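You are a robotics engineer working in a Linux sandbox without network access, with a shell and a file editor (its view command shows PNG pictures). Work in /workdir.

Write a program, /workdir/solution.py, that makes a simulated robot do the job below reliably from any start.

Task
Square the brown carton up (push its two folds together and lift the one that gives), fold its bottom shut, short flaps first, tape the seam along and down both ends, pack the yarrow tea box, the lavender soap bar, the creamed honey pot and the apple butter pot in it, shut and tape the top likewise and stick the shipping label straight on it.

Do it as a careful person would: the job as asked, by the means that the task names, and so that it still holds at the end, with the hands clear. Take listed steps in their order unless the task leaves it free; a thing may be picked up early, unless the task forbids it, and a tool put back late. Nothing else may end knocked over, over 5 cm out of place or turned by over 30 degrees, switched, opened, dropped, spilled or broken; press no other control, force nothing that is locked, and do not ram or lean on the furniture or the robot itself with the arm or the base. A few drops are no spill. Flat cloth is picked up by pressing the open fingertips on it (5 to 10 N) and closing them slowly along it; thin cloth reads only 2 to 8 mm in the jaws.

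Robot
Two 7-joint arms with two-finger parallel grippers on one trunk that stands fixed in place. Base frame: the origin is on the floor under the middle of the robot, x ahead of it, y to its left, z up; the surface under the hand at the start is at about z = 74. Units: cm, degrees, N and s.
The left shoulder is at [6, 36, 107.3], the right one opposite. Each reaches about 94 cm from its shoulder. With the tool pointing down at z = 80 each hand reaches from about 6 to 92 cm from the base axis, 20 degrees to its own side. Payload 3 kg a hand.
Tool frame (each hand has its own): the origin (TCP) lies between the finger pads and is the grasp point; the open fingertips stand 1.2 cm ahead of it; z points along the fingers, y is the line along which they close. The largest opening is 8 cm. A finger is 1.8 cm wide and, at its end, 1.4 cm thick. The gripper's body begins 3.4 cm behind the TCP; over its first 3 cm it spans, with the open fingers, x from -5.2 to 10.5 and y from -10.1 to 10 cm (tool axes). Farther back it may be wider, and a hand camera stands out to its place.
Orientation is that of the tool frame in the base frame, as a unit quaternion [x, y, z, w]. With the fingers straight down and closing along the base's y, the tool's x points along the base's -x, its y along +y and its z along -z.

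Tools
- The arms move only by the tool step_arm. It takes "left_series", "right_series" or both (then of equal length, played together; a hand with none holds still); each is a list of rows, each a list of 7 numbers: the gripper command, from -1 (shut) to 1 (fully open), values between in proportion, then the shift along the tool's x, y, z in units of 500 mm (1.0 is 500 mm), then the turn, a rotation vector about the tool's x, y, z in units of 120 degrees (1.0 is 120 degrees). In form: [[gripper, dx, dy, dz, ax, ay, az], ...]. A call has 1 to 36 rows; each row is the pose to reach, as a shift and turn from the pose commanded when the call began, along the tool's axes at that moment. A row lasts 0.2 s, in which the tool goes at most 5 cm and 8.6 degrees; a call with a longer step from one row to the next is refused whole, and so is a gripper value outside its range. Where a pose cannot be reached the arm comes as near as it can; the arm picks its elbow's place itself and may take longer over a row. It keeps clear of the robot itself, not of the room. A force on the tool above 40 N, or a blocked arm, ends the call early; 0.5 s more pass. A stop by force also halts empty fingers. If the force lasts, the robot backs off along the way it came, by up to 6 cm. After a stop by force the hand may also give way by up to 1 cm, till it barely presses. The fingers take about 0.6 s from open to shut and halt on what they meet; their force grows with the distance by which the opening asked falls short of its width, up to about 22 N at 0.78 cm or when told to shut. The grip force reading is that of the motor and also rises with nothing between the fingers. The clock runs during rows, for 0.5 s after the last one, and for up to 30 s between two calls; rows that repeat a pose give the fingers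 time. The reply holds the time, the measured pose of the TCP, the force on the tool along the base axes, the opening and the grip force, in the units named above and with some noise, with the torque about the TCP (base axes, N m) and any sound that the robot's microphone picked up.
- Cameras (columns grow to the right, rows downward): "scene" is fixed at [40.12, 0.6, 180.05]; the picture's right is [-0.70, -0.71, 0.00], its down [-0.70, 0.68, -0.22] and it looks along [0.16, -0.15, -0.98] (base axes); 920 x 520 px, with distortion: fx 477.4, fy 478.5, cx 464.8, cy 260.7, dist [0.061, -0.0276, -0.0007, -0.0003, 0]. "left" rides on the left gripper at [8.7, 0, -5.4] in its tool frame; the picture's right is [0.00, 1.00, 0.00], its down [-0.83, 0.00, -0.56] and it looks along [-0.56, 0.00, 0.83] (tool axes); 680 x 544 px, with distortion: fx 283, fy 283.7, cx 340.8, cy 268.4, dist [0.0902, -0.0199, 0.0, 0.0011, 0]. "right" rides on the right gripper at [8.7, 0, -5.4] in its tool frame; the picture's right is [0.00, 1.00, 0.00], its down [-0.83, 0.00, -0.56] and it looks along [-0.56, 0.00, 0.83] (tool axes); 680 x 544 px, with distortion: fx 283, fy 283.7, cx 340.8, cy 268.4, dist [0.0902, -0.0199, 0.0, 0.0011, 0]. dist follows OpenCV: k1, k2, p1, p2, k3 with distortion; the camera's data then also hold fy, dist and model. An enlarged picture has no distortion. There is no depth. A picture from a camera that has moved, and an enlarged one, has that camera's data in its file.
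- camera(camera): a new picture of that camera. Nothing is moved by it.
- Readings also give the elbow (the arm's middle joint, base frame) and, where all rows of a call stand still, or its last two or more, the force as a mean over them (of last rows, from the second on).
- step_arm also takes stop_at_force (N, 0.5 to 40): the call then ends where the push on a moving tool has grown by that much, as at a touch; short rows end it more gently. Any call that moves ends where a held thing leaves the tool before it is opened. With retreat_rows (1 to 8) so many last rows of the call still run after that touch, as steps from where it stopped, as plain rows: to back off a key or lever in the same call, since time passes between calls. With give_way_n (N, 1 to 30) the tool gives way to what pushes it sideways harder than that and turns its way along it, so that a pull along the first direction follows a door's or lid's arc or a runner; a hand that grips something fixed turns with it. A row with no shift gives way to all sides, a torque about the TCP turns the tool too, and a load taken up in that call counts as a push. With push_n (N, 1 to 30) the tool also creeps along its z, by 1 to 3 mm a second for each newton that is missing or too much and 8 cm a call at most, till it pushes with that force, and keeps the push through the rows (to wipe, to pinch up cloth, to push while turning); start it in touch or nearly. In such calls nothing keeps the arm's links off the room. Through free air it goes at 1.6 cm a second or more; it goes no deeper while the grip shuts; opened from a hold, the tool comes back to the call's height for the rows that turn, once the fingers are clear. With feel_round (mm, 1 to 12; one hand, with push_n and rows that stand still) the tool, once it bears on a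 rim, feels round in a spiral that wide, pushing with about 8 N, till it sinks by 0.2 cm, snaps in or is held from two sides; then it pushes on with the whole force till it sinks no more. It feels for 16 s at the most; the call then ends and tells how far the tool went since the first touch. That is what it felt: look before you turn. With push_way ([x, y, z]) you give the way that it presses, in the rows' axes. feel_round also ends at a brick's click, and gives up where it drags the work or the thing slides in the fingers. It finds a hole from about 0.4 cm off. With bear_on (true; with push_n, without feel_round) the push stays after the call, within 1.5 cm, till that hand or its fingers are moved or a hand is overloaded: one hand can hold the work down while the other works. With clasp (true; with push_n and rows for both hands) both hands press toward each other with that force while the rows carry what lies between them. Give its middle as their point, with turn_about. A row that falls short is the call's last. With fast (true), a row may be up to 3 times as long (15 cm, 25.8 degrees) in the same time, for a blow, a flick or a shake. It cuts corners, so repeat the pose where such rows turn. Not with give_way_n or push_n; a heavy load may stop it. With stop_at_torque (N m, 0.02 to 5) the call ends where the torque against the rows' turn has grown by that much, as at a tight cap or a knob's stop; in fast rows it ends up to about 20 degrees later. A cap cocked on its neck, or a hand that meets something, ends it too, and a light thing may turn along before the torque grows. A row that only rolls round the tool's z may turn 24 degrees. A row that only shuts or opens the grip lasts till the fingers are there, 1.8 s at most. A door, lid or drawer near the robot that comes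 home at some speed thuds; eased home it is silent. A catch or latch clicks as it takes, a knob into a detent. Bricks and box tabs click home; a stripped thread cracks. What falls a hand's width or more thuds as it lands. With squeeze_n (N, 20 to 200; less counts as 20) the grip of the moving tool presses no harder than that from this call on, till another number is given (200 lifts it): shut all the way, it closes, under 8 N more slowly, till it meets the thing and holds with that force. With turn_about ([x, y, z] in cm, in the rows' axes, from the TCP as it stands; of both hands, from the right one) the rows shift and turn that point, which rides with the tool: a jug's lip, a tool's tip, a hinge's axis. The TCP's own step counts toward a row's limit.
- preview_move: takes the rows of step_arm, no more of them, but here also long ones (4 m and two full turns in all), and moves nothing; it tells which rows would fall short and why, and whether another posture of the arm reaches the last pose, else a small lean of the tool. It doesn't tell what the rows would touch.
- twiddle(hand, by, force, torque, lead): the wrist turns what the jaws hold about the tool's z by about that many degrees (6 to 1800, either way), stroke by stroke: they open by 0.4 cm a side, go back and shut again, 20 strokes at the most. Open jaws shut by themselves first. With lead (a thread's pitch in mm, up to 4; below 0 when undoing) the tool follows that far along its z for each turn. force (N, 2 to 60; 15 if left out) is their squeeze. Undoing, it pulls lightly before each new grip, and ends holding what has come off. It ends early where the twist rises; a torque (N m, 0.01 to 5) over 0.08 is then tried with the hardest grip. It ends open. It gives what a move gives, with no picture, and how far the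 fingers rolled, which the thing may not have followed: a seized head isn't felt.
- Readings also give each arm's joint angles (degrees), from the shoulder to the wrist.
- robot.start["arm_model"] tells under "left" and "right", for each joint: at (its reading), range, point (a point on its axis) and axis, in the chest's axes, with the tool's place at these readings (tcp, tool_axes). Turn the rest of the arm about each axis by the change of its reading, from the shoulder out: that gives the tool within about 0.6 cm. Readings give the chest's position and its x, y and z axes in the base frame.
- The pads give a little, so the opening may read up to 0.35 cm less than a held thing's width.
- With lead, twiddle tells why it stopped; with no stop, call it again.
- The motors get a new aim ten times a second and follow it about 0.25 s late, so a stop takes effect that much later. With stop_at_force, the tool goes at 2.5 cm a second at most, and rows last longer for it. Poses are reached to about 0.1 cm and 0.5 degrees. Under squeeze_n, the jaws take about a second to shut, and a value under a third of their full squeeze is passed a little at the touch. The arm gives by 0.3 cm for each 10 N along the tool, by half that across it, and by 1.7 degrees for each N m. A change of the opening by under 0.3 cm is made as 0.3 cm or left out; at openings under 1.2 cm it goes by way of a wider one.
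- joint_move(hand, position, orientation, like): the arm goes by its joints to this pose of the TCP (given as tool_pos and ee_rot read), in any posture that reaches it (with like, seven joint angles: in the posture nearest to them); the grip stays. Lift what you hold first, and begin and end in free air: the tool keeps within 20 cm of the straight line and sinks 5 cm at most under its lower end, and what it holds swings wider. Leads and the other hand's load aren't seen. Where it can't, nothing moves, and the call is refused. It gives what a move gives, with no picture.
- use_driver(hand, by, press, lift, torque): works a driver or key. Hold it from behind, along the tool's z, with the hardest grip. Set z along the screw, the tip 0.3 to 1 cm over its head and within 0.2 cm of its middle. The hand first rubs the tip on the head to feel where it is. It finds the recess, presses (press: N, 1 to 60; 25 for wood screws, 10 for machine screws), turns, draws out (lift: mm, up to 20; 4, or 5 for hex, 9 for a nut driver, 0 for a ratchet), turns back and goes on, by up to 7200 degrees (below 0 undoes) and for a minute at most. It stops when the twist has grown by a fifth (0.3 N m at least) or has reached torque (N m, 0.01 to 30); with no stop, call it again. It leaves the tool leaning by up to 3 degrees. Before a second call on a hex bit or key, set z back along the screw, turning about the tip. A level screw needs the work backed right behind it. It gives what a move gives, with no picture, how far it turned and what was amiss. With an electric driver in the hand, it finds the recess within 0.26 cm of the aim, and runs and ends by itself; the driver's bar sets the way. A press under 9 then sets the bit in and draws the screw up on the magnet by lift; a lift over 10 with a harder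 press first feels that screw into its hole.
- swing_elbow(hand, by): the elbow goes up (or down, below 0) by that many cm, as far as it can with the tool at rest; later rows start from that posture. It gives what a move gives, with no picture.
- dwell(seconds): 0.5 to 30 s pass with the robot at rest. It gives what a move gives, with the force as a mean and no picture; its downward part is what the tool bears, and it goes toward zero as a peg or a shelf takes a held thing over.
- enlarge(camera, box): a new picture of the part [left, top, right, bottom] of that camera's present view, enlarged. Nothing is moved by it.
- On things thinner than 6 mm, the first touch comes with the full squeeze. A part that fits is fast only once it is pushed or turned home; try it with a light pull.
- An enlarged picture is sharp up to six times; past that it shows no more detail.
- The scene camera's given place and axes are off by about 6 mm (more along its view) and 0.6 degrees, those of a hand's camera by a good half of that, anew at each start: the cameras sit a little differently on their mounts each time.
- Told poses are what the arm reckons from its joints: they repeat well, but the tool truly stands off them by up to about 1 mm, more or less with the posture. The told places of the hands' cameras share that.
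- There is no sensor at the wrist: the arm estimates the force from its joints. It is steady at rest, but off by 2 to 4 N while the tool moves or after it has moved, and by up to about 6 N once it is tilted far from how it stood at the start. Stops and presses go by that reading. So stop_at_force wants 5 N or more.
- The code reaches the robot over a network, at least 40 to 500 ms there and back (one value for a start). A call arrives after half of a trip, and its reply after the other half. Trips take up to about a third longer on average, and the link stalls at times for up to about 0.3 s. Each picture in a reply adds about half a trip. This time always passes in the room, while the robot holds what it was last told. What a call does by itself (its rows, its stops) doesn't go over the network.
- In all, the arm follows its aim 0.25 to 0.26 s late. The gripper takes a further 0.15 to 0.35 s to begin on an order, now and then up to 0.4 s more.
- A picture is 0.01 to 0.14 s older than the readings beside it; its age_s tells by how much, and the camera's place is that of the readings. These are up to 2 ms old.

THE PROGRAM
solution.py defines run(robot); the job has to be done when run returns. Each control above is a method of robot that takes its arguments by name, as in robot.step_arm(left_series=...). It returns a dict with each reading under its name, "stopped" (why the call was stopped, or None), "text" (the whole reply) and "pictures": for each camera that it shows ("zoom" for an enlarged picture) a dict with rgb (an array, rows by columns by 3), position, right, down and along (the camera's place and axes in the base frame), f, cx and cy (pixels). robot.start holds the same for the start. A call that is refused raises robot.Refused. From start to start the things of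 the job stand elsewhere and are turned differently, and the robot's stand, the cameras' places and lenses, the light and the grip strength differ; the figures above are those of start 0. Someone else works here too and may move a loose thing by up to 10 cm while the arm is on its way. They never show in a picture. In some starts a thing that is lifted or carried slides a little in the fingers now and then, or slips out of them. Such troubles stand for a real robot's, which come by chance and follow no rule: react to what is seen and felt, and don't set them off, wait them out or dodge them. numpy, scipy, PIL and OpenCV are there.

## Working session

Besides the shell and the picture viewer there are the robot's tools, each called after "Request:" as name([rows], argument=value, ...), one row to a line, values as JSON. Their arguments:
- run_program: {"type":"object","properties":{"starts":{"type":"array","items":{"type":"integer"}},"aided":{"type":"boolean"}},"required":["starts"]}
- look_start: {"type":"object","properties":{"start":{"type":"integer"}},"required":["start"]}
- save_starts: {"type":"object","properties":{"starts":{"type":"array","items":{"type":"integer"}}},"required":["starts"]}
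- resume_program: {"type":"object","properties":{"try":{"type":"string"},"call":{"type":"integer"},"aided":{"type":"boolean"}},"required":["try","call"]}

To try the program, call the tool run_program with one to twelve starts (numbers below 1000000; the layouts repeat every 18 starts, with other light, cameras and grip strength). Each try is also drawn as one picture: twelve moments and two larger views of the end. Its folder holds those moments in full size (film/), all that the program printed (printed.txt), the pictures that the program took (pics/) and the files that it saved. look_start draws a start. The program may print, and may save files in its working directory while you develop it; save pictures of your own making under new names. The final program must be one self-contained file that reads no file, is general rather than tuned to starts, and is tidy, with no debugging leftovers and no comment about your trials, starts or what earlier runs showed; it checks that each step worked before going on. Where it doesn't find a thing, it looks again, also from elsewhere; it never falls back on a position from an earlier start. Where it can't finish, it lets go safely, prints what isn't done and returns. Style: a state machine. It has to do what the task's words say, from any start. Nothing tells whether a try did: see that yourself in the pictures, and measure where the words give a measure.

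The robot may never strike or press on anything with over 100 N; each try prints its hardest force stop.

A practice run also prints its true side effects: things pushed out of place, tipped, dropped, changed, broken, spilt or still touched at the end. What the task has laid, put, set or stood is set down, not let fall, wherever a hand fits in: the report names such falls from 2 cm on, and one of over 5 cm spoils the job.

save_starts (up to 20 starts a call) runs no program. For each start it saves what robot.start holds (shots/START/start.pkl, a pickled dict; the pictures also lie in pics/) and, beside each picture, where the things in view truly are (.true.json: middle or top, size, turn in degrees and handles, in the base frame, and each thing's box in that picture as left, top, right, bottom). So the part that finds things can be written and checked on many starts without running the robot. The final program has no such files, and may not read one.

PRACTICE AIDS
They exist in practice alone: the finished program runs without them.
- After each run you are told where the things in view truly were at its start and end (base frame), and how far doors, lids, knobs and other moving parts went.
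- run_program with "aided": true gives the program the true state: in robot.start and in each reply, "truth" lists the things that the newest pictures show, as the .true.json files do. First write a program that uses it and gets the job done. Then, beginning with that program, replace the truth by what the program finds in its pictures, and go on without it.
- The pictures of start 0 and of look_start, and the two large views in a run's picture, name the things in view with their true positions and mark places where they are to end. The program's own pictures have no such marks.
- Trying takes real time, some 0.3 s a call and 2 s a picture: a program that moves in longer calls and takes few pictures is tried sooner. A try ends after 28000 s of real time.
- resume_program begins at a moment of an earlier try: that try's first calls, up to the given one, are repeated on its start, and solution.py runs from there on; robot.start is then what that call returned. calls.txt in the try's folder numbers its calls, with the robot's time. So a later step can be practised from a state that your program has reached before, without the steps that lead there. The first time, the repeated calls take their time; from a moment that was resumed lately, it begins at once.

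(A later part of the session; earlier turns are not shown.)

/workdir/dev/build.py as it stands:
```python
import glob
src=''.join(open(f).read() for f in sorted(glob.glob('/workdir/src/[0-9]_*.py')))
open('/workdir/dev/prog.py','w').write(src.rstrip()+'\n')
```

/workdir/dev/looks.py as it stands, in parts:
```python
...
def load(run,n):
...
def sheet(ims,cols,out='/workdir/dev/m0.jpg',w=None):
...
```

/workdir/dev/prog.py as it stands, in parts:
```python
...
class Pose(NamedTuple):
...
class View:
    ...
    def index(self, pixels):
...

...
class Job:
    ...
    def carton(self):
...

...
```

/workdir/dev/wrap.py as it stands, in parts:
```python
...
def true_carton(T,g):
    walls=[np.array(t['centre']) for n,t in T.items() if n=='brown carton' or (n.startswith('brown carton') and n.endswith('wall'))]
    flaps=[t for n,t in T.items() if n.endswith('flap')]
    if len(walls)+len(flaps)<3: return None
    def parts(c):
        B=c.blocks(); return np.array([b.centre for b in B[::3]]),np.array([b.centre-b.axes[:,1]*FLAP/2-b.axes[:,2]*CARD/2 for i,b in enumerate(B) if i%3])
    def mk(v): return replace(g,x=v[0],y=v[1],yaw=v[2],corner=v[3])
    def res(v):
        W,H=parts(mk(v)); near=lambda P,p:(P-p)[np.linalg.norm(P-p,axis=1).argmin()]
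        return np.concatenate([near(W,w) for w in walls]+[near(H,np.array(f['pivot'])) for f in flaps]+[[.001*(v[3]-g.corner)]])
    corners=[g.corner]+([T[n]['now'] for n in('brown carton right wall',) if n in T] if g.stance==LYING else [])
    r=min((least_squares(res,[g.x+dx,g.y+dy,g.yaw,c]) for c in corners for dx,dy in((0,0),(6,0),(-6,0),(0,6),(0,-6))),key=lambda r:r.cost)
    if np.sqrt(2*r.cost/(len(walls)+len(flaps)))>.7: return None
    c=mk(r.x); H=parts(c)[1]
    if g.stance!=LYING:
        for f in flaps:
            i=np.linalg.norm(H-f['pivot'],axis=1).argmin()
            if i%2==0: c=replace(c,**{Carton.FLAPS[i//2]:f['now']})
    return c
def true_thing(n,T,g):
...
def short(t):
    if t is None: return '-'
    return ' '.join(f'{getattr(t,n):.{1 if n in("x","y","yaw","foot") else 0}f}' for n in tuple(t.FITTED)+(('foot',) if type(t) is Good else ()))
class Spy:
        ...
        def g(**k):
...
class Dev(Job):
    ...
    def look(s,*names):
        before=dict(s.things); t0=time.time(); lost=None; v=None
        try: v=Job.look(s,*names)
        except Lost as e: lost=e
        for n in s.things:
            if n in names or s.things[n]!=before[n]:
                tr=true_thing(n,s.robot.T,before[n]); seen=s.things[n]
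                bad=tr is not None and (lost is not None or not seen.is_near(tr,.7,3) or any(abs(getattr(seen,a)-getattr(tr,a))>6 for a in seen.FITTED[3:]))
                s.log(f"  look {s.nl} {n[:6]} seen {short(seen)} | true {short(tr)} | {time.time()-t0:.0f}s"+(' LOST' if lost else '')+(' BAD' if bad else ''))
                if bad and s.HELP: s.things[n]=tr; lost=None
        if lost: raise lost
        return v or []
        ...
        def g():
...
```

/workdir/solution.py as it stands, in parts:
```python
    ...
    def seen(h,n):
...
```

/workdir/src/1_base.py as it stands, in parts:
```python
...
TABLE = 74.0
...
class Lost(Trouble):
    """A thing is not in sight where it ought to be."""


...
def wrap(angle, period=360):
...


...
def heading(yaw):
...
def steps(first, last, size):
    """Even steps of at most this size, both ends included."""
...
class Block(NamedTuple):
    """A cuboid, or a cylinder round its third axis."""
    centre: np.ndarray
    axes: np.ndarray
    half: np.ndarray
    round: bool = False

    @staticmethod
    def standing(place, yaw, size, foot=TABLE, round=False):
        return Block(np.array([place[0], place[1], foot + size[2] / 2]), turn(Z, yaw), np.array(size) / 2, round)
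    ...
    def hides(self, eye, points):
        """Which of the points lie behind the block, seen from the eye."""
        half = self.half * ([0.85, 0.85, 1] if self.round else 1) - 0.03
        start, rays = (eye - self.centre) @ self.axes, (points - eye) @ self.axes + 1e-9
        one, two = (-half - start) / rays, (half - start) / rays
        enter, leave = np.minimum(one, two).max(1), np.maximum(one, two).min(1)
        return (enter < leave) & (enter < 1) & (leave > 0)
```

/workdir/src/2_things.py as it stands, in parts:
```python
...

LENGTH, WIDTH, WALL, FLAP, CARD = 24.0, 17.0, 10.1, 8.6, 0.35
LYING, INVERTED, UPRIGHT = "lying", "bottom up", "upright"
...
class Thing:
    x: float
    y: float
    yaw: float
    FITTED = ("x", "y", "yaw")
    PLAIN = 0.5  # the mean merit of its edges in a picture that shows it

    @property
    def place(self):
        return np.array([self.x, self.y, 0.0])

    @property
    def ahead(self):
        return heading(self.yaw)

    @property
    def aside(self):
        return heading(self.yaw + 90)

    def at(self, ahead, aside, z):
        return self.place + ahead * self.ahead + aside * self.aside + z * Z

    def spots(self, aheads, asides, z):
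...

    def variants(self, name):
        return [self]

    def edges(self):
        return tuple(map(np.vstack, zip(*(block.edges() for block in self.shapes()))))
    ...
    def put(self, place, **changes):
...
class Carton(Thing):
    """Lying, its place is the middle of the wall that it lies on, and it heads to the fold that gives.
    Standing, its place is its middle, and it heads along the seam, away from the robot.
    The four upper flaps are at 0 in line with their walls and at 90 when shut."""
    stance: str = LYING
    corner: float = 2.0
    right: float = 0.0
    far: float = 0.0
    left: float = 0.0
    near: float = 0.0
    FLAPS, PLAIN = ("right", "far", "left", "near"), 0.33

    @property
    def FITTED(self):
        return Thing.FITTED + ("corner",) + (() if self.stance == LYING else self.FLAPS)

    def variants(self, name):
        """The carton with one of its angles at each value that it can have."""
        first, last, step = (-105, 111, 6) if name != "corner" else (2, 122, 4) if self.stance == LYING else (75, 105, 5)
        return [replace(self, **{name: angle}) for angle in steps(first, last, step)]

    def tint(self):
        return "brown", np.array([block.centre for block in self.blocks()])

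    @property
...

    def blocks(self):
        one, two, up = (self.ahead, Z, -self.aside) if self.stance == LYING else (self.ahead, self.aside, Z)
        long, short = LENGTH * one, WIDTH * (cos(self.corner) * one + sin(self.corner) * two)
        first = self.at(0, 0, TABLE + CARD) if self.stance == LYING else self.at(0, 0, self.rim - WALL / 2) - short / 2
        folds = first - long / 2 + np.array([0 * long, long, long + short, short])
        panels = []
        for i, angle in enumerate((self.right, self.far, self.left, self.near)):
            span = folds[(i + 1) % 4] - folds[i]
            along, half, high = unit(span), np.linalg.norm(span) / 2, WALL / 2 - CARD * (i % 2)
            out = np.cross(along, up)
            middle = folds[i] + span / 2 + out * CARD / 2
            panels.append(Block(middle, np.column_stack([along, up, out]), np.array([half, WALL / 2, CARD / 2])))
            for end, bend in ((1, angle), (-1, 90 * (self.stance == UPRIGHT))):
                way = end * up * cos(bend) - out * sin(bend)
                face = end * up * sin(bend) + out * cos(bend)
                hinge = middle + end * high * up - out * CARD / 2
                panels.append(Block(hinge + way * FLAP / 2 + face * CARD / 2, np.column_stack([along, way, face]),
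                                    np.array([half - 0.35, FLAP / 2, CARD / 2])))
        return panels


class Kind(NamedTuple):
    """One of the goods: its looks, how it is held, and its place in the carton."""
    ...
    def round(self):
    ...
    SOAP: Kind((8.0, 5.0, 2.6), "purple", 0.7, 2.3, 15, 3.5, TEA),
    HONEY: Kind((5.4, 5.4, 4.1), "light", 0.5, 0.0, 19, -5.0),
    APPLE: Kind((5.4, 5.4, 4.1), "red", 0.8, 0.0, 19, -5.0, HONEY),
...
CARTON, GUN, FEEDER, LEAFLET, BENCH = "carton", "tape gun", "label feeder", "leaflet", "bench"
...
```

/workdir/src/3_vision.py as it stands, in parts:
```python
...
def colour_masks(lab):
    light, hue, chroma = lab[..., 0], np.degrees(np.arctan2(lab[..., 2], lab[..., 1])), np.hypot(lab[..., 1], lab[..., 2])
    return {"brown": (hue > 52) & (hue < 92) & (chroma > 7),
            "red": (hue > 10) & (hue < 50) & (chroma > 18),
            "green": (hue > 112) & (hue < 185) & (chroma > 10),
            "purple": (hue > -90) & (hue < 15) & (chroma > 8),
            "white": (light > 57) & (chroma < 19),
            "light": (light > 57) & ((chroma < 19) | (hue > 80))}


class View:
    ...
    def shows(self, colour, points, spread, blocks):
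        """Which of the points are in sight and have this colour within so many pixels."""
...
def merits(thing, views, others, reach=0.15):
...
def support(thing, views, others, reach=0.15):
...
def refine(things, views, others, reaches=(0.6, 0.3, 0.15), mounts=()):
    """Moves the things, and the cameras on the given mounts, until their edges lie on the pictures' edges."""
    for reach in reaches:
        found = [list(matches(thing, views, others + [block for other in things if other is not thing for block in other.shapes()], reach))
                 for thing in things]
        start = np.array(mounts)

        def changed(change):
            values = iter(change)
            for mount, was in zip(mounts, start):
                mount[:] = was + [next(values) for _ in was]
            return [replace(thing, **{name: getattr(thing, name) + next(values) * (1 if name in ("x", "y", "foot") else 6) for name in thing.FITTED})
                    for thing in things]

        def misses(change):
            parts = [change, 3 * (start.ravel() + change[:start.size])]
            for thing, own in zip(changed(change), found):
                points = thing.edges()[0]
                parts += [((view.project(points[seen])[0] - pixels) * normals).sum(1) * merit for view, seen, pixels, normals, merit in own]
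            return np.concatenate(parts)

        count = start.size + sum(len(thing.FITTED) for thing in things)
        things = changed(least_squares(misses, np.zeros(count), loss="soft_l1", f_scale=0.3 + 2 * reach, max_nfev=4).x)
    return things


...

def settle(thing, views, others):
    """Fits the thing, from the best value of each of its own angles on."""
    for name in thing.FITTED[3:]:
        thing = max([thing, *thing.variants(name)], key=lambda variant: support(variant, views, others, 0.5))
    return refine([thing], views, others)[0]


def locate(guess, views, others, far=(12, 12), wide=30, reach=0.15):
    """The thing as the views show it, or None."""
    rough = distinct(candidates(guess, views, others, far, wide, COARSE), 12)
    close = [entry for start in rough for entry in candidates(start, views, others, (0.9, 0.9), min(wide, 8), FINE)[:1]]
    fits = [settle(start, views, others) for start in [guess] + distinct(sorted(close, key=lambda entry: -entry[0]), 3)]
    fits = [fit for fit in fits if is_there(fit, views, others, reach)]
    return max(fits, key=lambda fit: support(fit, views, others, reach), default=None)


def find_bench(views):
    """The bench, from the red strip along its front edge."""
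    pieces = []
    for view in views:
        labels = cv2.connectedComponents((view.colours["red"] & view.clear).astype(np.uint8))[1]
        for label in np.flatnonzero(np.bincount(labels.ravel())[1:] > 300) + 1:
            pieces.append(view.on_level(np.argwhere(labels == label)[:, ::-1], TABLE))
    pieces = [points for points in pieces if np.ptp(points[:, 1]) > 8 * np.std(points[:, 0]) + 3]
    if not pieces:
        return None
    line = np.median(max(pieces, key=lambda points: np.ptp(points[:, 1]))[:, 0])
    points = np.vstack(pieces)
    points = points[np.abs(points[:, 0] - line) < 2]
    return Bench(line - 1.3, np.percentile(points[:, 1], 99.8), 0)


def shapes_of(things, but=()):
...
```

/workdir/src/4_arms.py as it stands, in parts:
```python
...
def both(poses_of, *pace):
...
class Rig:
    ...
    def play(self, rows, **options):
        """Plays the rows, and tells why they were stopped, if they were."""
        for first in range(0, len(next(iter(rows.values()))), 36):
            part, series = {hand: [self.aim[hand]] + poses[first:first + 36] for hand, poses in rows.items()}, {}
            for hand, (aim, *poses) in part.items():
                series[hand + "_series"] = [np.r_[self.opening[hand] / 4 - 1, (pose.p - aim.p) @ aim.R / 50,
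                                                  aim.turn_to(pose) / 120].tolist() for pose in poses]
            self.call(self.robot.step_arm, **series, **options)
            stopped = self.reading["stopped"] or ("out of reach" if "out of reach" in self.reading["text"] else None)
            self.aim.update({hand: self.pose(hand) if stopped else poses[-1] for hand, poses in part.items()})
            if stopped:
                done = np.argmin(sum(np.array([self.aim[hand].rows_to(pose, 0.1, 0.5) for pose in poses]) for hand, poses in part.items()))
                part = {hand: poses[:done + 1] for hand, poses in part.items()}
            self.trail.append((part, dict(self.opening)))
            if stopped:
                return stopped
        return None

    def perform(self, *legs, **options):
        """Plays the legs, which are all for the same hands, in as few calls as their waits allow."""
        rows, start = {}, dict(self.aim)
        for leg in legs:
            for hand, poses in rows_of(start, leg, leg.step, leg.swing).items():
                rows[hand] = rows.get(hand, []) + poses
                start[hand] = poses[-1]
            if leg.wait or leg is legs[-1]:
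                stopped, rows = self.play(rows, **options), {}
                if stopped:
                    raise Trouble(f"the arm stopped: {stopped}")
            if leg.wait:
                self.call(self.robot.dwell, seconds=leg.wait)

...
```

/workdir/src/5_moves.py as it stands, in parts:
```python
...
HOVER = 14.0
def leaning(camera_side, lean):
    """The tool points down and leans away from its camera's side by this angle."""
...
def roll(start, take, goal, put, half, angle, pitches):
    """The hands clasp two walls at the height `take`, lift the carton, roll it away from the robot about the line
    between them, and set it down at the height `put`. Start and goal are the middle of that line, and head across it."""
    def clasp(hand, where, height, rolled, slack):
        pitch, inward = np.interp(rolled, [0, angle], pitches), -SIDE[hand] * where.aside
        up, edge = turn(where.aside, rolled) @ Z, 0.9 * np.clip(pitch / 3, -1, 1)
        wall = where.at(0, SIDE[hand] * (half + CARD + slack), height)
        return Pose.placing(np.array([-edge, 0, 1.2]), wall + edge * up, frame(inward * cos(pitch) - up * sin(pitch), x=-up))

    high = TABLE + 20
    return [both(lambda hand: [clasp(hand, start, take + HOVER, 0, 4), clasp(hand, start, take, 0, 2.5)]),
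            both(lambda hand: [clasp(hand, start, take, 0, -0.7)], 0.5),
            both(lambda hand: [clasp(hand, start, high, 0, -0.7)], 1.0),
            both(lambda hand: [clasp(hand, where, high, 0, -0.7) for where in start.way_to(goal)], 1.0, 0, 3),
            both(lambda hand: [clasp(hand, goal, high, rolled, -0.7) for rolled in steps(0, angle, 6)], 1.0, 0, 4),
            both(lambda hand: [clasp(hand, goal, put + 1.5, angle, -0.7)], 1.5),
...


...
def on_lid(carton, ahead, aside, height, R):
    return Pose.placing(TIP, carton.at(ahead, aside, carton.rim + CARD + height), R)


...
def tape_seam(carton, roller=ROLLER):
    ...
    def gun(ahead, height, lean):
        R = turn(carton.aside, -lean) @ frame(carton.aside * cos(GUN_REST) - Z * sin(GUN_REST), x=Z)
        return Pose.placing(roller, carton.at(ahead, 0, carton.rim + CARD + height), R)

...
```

```bash
cd /workdir
python3 - <<'E'
def sub(path,*pairs):
    s=open(path).read()
    for a,b in pairs:
        assert s.count(a)==1,(path,a,s.count(a)); s=s.replace(a,b)
    open(path,'w').write(s)
sub('src/1_base.py',
('''        start, rays = (eye - self.centre) @ self.axes, (points - eye) @ self.axes + 1e-9
        one, two = (-half - start) / rays, (half - start) / rays
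        enter, leave = np.minimum(one, two).max(1), np.maximum(one, two).min(1)
''','''        start, rays = (eye - self.centre) @ self.axes, self.axes.T @ (points - eye).T + 1e-9
        one, two = (-half - start)[:, None] / rays, (half - start)[:, None] / rays
        enter, leave = np.minimum(one, two).max(0), np.maximum(one, two).min(0)
'''),
('''    """A thing is not in sight where it ought to be."""
''','''    """A thing is not where it ought to be."""


class Slipped(Lost):
    """A thing has left the fingers."""
'''))
sub('src/2_things.py',
('''    FITTED = ("x", "y", "yaw")
    PLAIN''','''    FITTED, ANGLES = ("x", "y", "yaw"), ()
    PLAIN'''),
('''    def variants(self, name):
        return [self]

''',''),
('''    near: float = 0.0
    FLAPS, PLAIN = ("right", "far", "left", "near"), 0.33

    @property
    def FITTED(self):
        return Thing.FITTED + ("corner",) + (() if self.stance == LYING else self.FLAPS)
''','''    near: float = 0.0
    sealed: bool = False
    PLAIN = 0.33

    @property
    def ANGLES(self):
        return () if self.sealed else ("corner",) if self.stance == LYING else ("corner", "right", "far", "left", "near")
'''),
('''        return "brown", np.array([block.centre for block in self.blocks()])
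''','''        if self.sealed:
            return "brown", self.spots((-10, -7, 7, 10), (-7, -4, 4, 7), self.lid)
        return "brown", np.array([block.centre for block in self.blocks()])
'''),
('''    def blocks(self):
        one, two, up''','''    @property
    def lid(self):
        return self.rim + CARD

    def blocks(self):
        if self.sealed:
            return [Block.standing(self.place, self.yaw, (LENGTH + 2 * CARD, WIDTH + 2 * CARD, self.lid - TABLE))]
        one, two, up'''),
('HONEY: Kind((5.4, 5.4, 4.1), "light"','HONEY: Kind((5.4, 5.4, 4.1), "yellow"'))
sub('src/3_vision.py',
('''    return {"brown"''','''    vivid = chroma > 0.5 * (light + 16)
    return {"brown"'''),
('(hue > 112) & (hue < 185) & (chroma > 10)','(hue > 108) & (hue < 185) & (chroma > 9)'),
('''            "light": (light > 57) & ((chroma < 19) | (hue > 80))}''','''            "orange": (hue > 50) & (hue < 90) & vivid,
            "yellow": np.where(light > 57, (chroma < 19) | (hue > 80), (hue > 71) & (hue < 110) & vivid)}'''),
('''            return [replace(thing, **{name: getattr(thing, name) + next(values) * (1 if name in ("x", "y", "foot") else 6) for name in thing.FITTED})
                    for thing in things]''','''            return [replace(thing, **{name: getattr(thing, name) + next(values) * (1 if name in ("x", "y", "foot") else 6)
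                                      for name in thing.FITTED + thing.ANGLES}) for thing in things]'''),
('sum(len(thing.FITTED) for thing in things)','sum(len(thing.FITTED + thing.ANGLES) for thing in things)'),
('''def settle(thing, views, others):
    """Fits the thing, from the best value of each of its own angles on."""
    for name in thing.FITTED[3:]:
        thing = max([thing, *thing.variants(name)], key=lambda variant: support(variant, views, others, 0.5))
''','''def settle(thing, views, others, angles):
    """Fits the thing, from the best value of each of the named angles on; one that does not show stays as it is."""
    for name in angles:
        thing = max([thing, *thing.variants(name)], key=lambda variant: support(variant, views, others, 0.5)
                    - min(0.5 * abs(getattr(variant, name) - getattr(thing, name)), 15))
'''),
('''def locate(guess, views, others, far=(12, 12), wide=30, reach=0.15):''','''def locate(guess, views, others, far=(12, 12), wide=30, reach=0.15, angles=()):'''),
('settle(start, views, others) for start','settle(start, views, others, angles) for start'))
sub('src/5_moves.py',
('carton.at(ahead, aside, carton.rim + CARD + height), R)','carton.at(ahead, aside, carton.lid + height), R)'),
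('carton.at(ahead, 0, carton.rim + CARD + height), R)','carton.at(ahead, 0, carton.lid + height), R)'))
sub('dev/wrap.py',
("    def parts(c):\n        B=c.blocks()","    def parts(c):\n        B=replace(c,sealed=False).blocks()"),
("Carton.FLAPS[i//2]","('right','far','left','near')[i//2]"),
("tuple(t.FITTED)+","tuple(t.FITTED+t.ANGLES)+"),
("seen.FITTED[3:]","seen.FITTED[3:]+seen.ANGLES"))
E
cat > dev/t5.py <<'E'
from looks import *
run=sys.argv[1]
for n in map(int,sys.argv[2:]):
    V,r=load(run,n); c=r['things'][CARTON]; o=shapes_of(r['things'],[CARTON])
    if n in(21,22,44,45,46,47): c=replace(c,sealed=True)
    tr=true_thing(CARTON,r['T'],c); t=time.time(); s=locate(c,V,o,angles=c.ANGLES); t1=time.time()-t
    s2=locate(c.put(c.place+[5,-4,0],yaw=c.yaw+9),V,o)
    print(n,r['state'],'seen',short(s),'| true',short(tr),'| off',short(s2)[:16],f'{t1:.0f}s m{merits(s or c,V,o).mean():.2f}',flush=True)
E
dev/par.sh dev/t5.py "052_start0 10 12 14 16 18 21 25 27 30" "052_start0 33 36 39 41 43 44 45 46 47"
```

```text
10 stand seen 52.9 -29.1 70.9 90 -2 0 -1 1 | true 53.0 -29.1 71.6 91 0 -0 0 0 | off 53.0 -29.0 71.0  4s m0.62
12 spread seen 53.1 -28.9 69.1 90 -72 0 -71 -1 | true 53.1 -28.9 69.0 90 -73 -0 -72 0 | off 53.1 -28.9 69.2  5s m0.57
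14 fold_short seen 53.0 -29.0 69.6 90 -69 94 -68 90 | true 53.1 -29.0 69.3 90 -73 93 -72 90 | off 53.0 -29.0 69.6  5s m0.58
16 recover seen 52.8 -29.1 68.6 88 -35 94 -87 90 | true 52.9 -29.1 68.3 88 -35 93 -30 89 | off 52.8 -29.0 68.9  5s m0.54
18 fold_long seen 51.9 -29.3 20.1 88 39 85 40 86 | true 52.0 -29.3 19.9 88 41 93 42 90 | off 51.9 -29.3 20.0  4s m0.60
21 tape seen 51.9 -29.4 21.0 | true 52.1 -29.3 20.7 | off 52.0 -29.2 19.1 1s m0.40
25 spread seen 52.7 -28.9 51.1 92 -72 0 -71 -0 | true 52.8 -29.0 50.7 92 -72 0 -70 -0 | off 52.7 -28.9 51.1  4s m0.60
27 pack seen 52.8 -29.0 50.8 93 -72 1 -76 0 | true 52.8 -29.0 50.7 92 -72 0 -70 -0 | off 52.8 -29.0 50.8  4s m0.56
30 pack seen 52.8 -29.0 50.8 93 -72 0 -72 1 | true 52.8 -29.0 50.7 92 -71 0 -70 -0 | off 52.7 -29.1 50.8  4s m0.59
33 pack seen 52.8 -29.1 50.9 92 -71 1 -83 0 | true 52.8 -29.0 50.7 92 -71 0 -70 -0 | off 52.8 -29.1 50.9  4s m0.52
36 pack seen 52.8 -29.0 50.9 92 -72 1 -85 -0 | true 52.8 -29.0 50.7 92 -72 0 -70 -0 | off 52.8 -29.0 50.9  4s m0.52
39 fold_short seen 52.7 -28.9 49.0 92 -69 91 -67 92 | true 52.8 -29.0 48.6 92 -71 90 -70 90 | off 52.7 -28.9 49.0  4s m0.60
41 fold_long seen 53.3 -29.0 20.2 93 43 89 44 85 | true 53.3 -29.0 20.4 92 42 90 43 90 | off 53.3 -29.0 20.3  4s m0.57
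43 tape seen 53.2 -29.1 20.3 92 42 90 43 93 | true 53.3 -29.1 20.4 92 42 90 43 90 | off 53.2 -29.1 20.3  3s m0.63
44 tape seen 53.2 -29.1 21.5 | true 53.3 -29.1 20.2 | off 53.1 -29.1 20.9 1s m0.38
45 stick seen 50.9 -23.2 20.8 | true 53.3 -29.1 20.2 | off 50.8 -23.2 20.6 0s m0.44
46 stick seen 50.8 -23.2 20.6 | true 53.3 -29.0 20.2 | off 50.9 -23.2 20.7 0s m0.42
47 press seen 51.2 -22.8 20.3 | true 53.3 -29.1 20.4 | off 51.2 -22.9 20.5 1s m0.43
```

```bash
cd /workdir; cat > dev/ed.py <<'E'
def sub(path,*pairs):
    path='/workdir/'+path; s=open(path).read()
    for a,b in pairs:
        assert s.count(a)==1,(path,a,s.count(a)); s=s.replace(a,b)
    open(path,'w').write(s)
def between(path,a,b,new):
    path='/workdir/'+path; s=open(path).read(); assert s.count(a)==1,(a,s.count(a))
    i=s.index(a); j=s.index(b,i+len(a)) if b else len(s); open(path,'w').write(s[:i]+new+s[j:])
E
cd dev; python3 - <<'E'
from ed import *
sub('src/1_base.py',
('''        start, rays = (eye - self.centre) @ self.axes, self.axes.T @ (points - eye).T + 1e-9
''','''        inverse = np.linalg.inv(self.axes)
        start, rays = inverse @ (eye - self.centre), inverse @ (points - eye).T + 1e-9
'''),
('"""A cuboid, or a cylinder round its third axis."""','"""A cuboid, which may be sheared a little, or a cylinder round its third axis."""'))
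sub('src/2_things.py',
('LENGTH, WIDTH, WALL, FLAP, CARD = 24.0, 17.0, 10.1, 8.6, 0.35','LENGTH, WIDTH, WALL, FLAP, CARD, TAPE = 24.0, 17.0, 10.1, 8.6, 0.35, 4.8'),
('''return () if self.sealed else ("corner",) if self.stance == LYING else''','''return ("corner",) if self.sealed or self.stance == LYING else'''),
('''"brown", self.spots((-10, -7, 7, 10), (-7, -4, 4, 7), self.lid)''','''"orange", self.spots(steps(-10.5, 10.5, 3), (-1.2, 0), self.lid)'''),
('''            return [Block.standing(self.place, self.yaw, (LENGTH + 2 * CARD, WIDTH + 2 * CARD, self.lid - TABLE))]
''','''            body = Block.standing(self.place, self.yaw, (LENGTH + 2 * CARD, WIDTH + 2 * CARD, self.rim - TABLE))
            return [body._replace(axes=np.column_stack([self.ahead, heading(self.yaw + self.corner), Z])),
                    Block.standing(self.place, self.yaw, (LENGTH, TAPE, 0.06), self.lid - 0.06)]
'''))
E
cat > t5.py <<'E'
from looks import *
run='052_start0'
for n in (21,44,45,46,47):
    V,r=load(run,n); c=replace(r['things'][CARTON],sealed=True); o=shapes_of(r['things'],[CARTON])
    tr=true_thing(CARTON,r['T'],c); t=time.time(); s=locate(c,V,o); t1=time.time()-t
    s2=locate(c.put(c.place+[5,-4,0],yaw=c.yaw+9),V,o)
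    print(n,r['state'],'seen',short(s),'| true',short(tr),'| off',short(s2)[:16],f'{t1:.0f}s m{merits(s or c,V,o).mean():.2f}',flush=True)
for n,name in((16,'left'),(16,'right'),(30,'left'),(33,'left'),(18,'far'),(12,'left'),(14,'far'),(41,'left')):
    V,r=load(run,n); c=true_thing(CARTON,r['T'],r['things'][CARTON]); o=shapes_of(r['things'],[CARTON])
    s=np.array([support(v,V,o,.5) for v in c.variants(name)]); print(n,name,round(getattr(c,name)),(s-s.max()).round().astype(int).tolist())
E
OMP_NUM_THREADS=1 python3 t5.py
```

```text
21 tape seen 52.1 -29.3 21.2 87 | true 52.1 -29.3 20.7 88 | off 52.1 -29.3 21.2  1s m0.57
44 tape seen 53.3 -29.1 20.8 91 | true 53.3 -29.1 20.2 92 | off 53.2 -29.1 20.8  0s m0.52
45 stick seen 53.2 -29.2 20.4 91 | true 53.3 -29.1 20.2 92 | off 53.2 -29.2 20.5  0s m0.59
46 stick seen 53.2 -29.2 20.4 91 | true 53.3 -29.0 20.2 92 | off 53.2 -29.2 20.4  0s m0.59
47 press seen 53.1 -29.1 20.5 91 | true 53.3 -29.1 20.4 92 | off 53.2 -29.0 20.5  0s m0.56
16 left -30 [-2, -3, -1, -1, -46, -45, -43, -42, -40, -31, -24, -9, 0, -23, -35, -60, -67, -70, -75, -88, -93, -98, -98, -90, -100, -139, -152, -138, -125, -134, -136, -139, -134, -85, -64, -58, -52]
16 right -35 [-57, -53, -52, -68, -105, -104, -101, -100, -95, -86, -68, -39, 0, -68, -82, -88, -98, -107, -153, -163, -182, -189, -190, -196, -196, -192, -194, -217, -231, -243, -243, -210, -207, -143, -124, -116, -114]
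30 left -70 [-6, -5, -4, 0, -32, -26, -22, -26, -31, -34, -35, -37, -38, -36, -33, -30, -30, -38, -32, -36, -44, -46, -48, -43, -31, -88, -91, -110, -124, -121, -127, -123, -117, -120, -123, -125, -125]
33 left -70 [-9, -5, -1, 0, -28, -23, -10, -11, -10, -26, -29, -31, -32, -29, -27, -10, -3, -23, -37, -34, -36, -34, -34, -32, -6, -47, -54, -55, -59, -53, -48, -47, -44, -41, -42, -38, -39]
18 far 93 [-16, -12, -14, -11, -17, -17, -20, -19, -19, -21, -24, -32, -31, -26, -23, -18, -20, -22, -24, -45, -34, -15, -25, -51, -47, -52, -55, -54, -52, -31, -23, -11, -1, 0, -2, -7, 0]
12 left -72 [-21, -17, -14, -8, -37, -3, 0, -57, -70, -93, -96, -100, -77, -134, -104, -119, -130, -138, -140, -145, -124, -147, -170, -171, -178, -171, -152, -134, -162, -162, -165, -156, -156, -154, -139, -125, -128]
14 far 93 [-135, -131, -133, -130, -129, -126, -122, -127, -127, -129, -128, -150, -155, -137, -128, -100, -121, -117, -119, -128, -119, -101, -135, -146, -147, -151, -141, -137, -169, -103, -86, -70, -45, 0, -40, -72, -87]
41 left 43 [-114, -123, -121, -120, -149, -148, -147, -149, -149, -150, -151, -151, -153, -165, -136, -142, -140, -131, -128, -119, -111, -104, -83, -51, -23, 0, -54, -97, -98, -82, -93, -102, -99, -100, -106, -107, -107]
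```

```bash
cd /workdir/dev; python3 - <<'E'
from ed import *
sub('src/2_things.py',('(-105, 111, 6) if','(-78, 108, 6) if'))
sub('src/3_vision.py',('getattr(thing, name)), 15))','getattr(thing, name)), 8))'),
('''def find_bench(views):''','''def tape_shows(carton, views):
    """Whether tape lies along the carton's seam and runs down both of its ends."""
    seam = carton.spots(steps(-11, 11, 2), [0], carton.lid)
    ends = [np.array([carton.at(end * (LENGTH / 2 + CARD), 0, carton.lid - down) for down in (1, 2, 3)]) for end in (1, -1)]
    return all(np.max([view.shows("orange", spots, 3, carton.blocks()) for view in views], 0).mean() > 0.9 for spots in (seam, *ends))


def find_bench(views):'''))
sub('src/4_arms.py',
('''            if stopped:
                done =''','''            if stopped and "left the tool" in stopped:
                raise self.slip()
            if stopped:
                done ='''),
('''    def perform(self, *legs''','''    def slip(self):
        """There is no way back with a thing that is gone."""
        self.trail, self.load = [], dict.fromkeys(HANDS, ())
        return Slipped("a thing has slipped out of the fingers")

    def perform(self, *legs'''))
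sub('src/5_moves.py',
('''    high = TABLE + 20
    return [both(lambda hand: [clasp(hand, start, take + HOVER, 0, 4), clasp(hand, start, take, 0, 2.5)]),
''','''    def watch(hand):
        above = clasp(hand, start, take + HOVER, 0, 4)
        return Pose(above.p + 4 * Z, leaning(SIDE[hand] * start.aside, -45))

    high = TABLE + 20
    return [both(lambda hand: [watch(hand), clasp(hand, start, take + HOVER, 0, 4), clasp(hand, start, take, 0, 2.5)]),
'''))
E
cat > t5.py <<'E'
from looks import *
V,r=load('052_start0',47); c=replace(true_thing(CARTON,r['T'],r['things'][CARTON]),sealed=True)
im=(cv2.cvtColor(V[1].lab,cv2.COLOR_Lab2BGR)*255).clip(0,255).astype(np.uint8)
ims=[]
for n in (19,20,27,30,46):
    V,r=load('052_start0',n); ims+=[(cv2.cvtColor(v.lab,cv2.COLOR_Lab2BGR)*255).clip(0,255).astype(np.uint8) for v in V]
sheet([ims[i] for i in (2,3,4,5,6,7)],3,w=560)
E
OMP_NUM_THREADS=1 python3 t5.py
```

```text
(no output)
```

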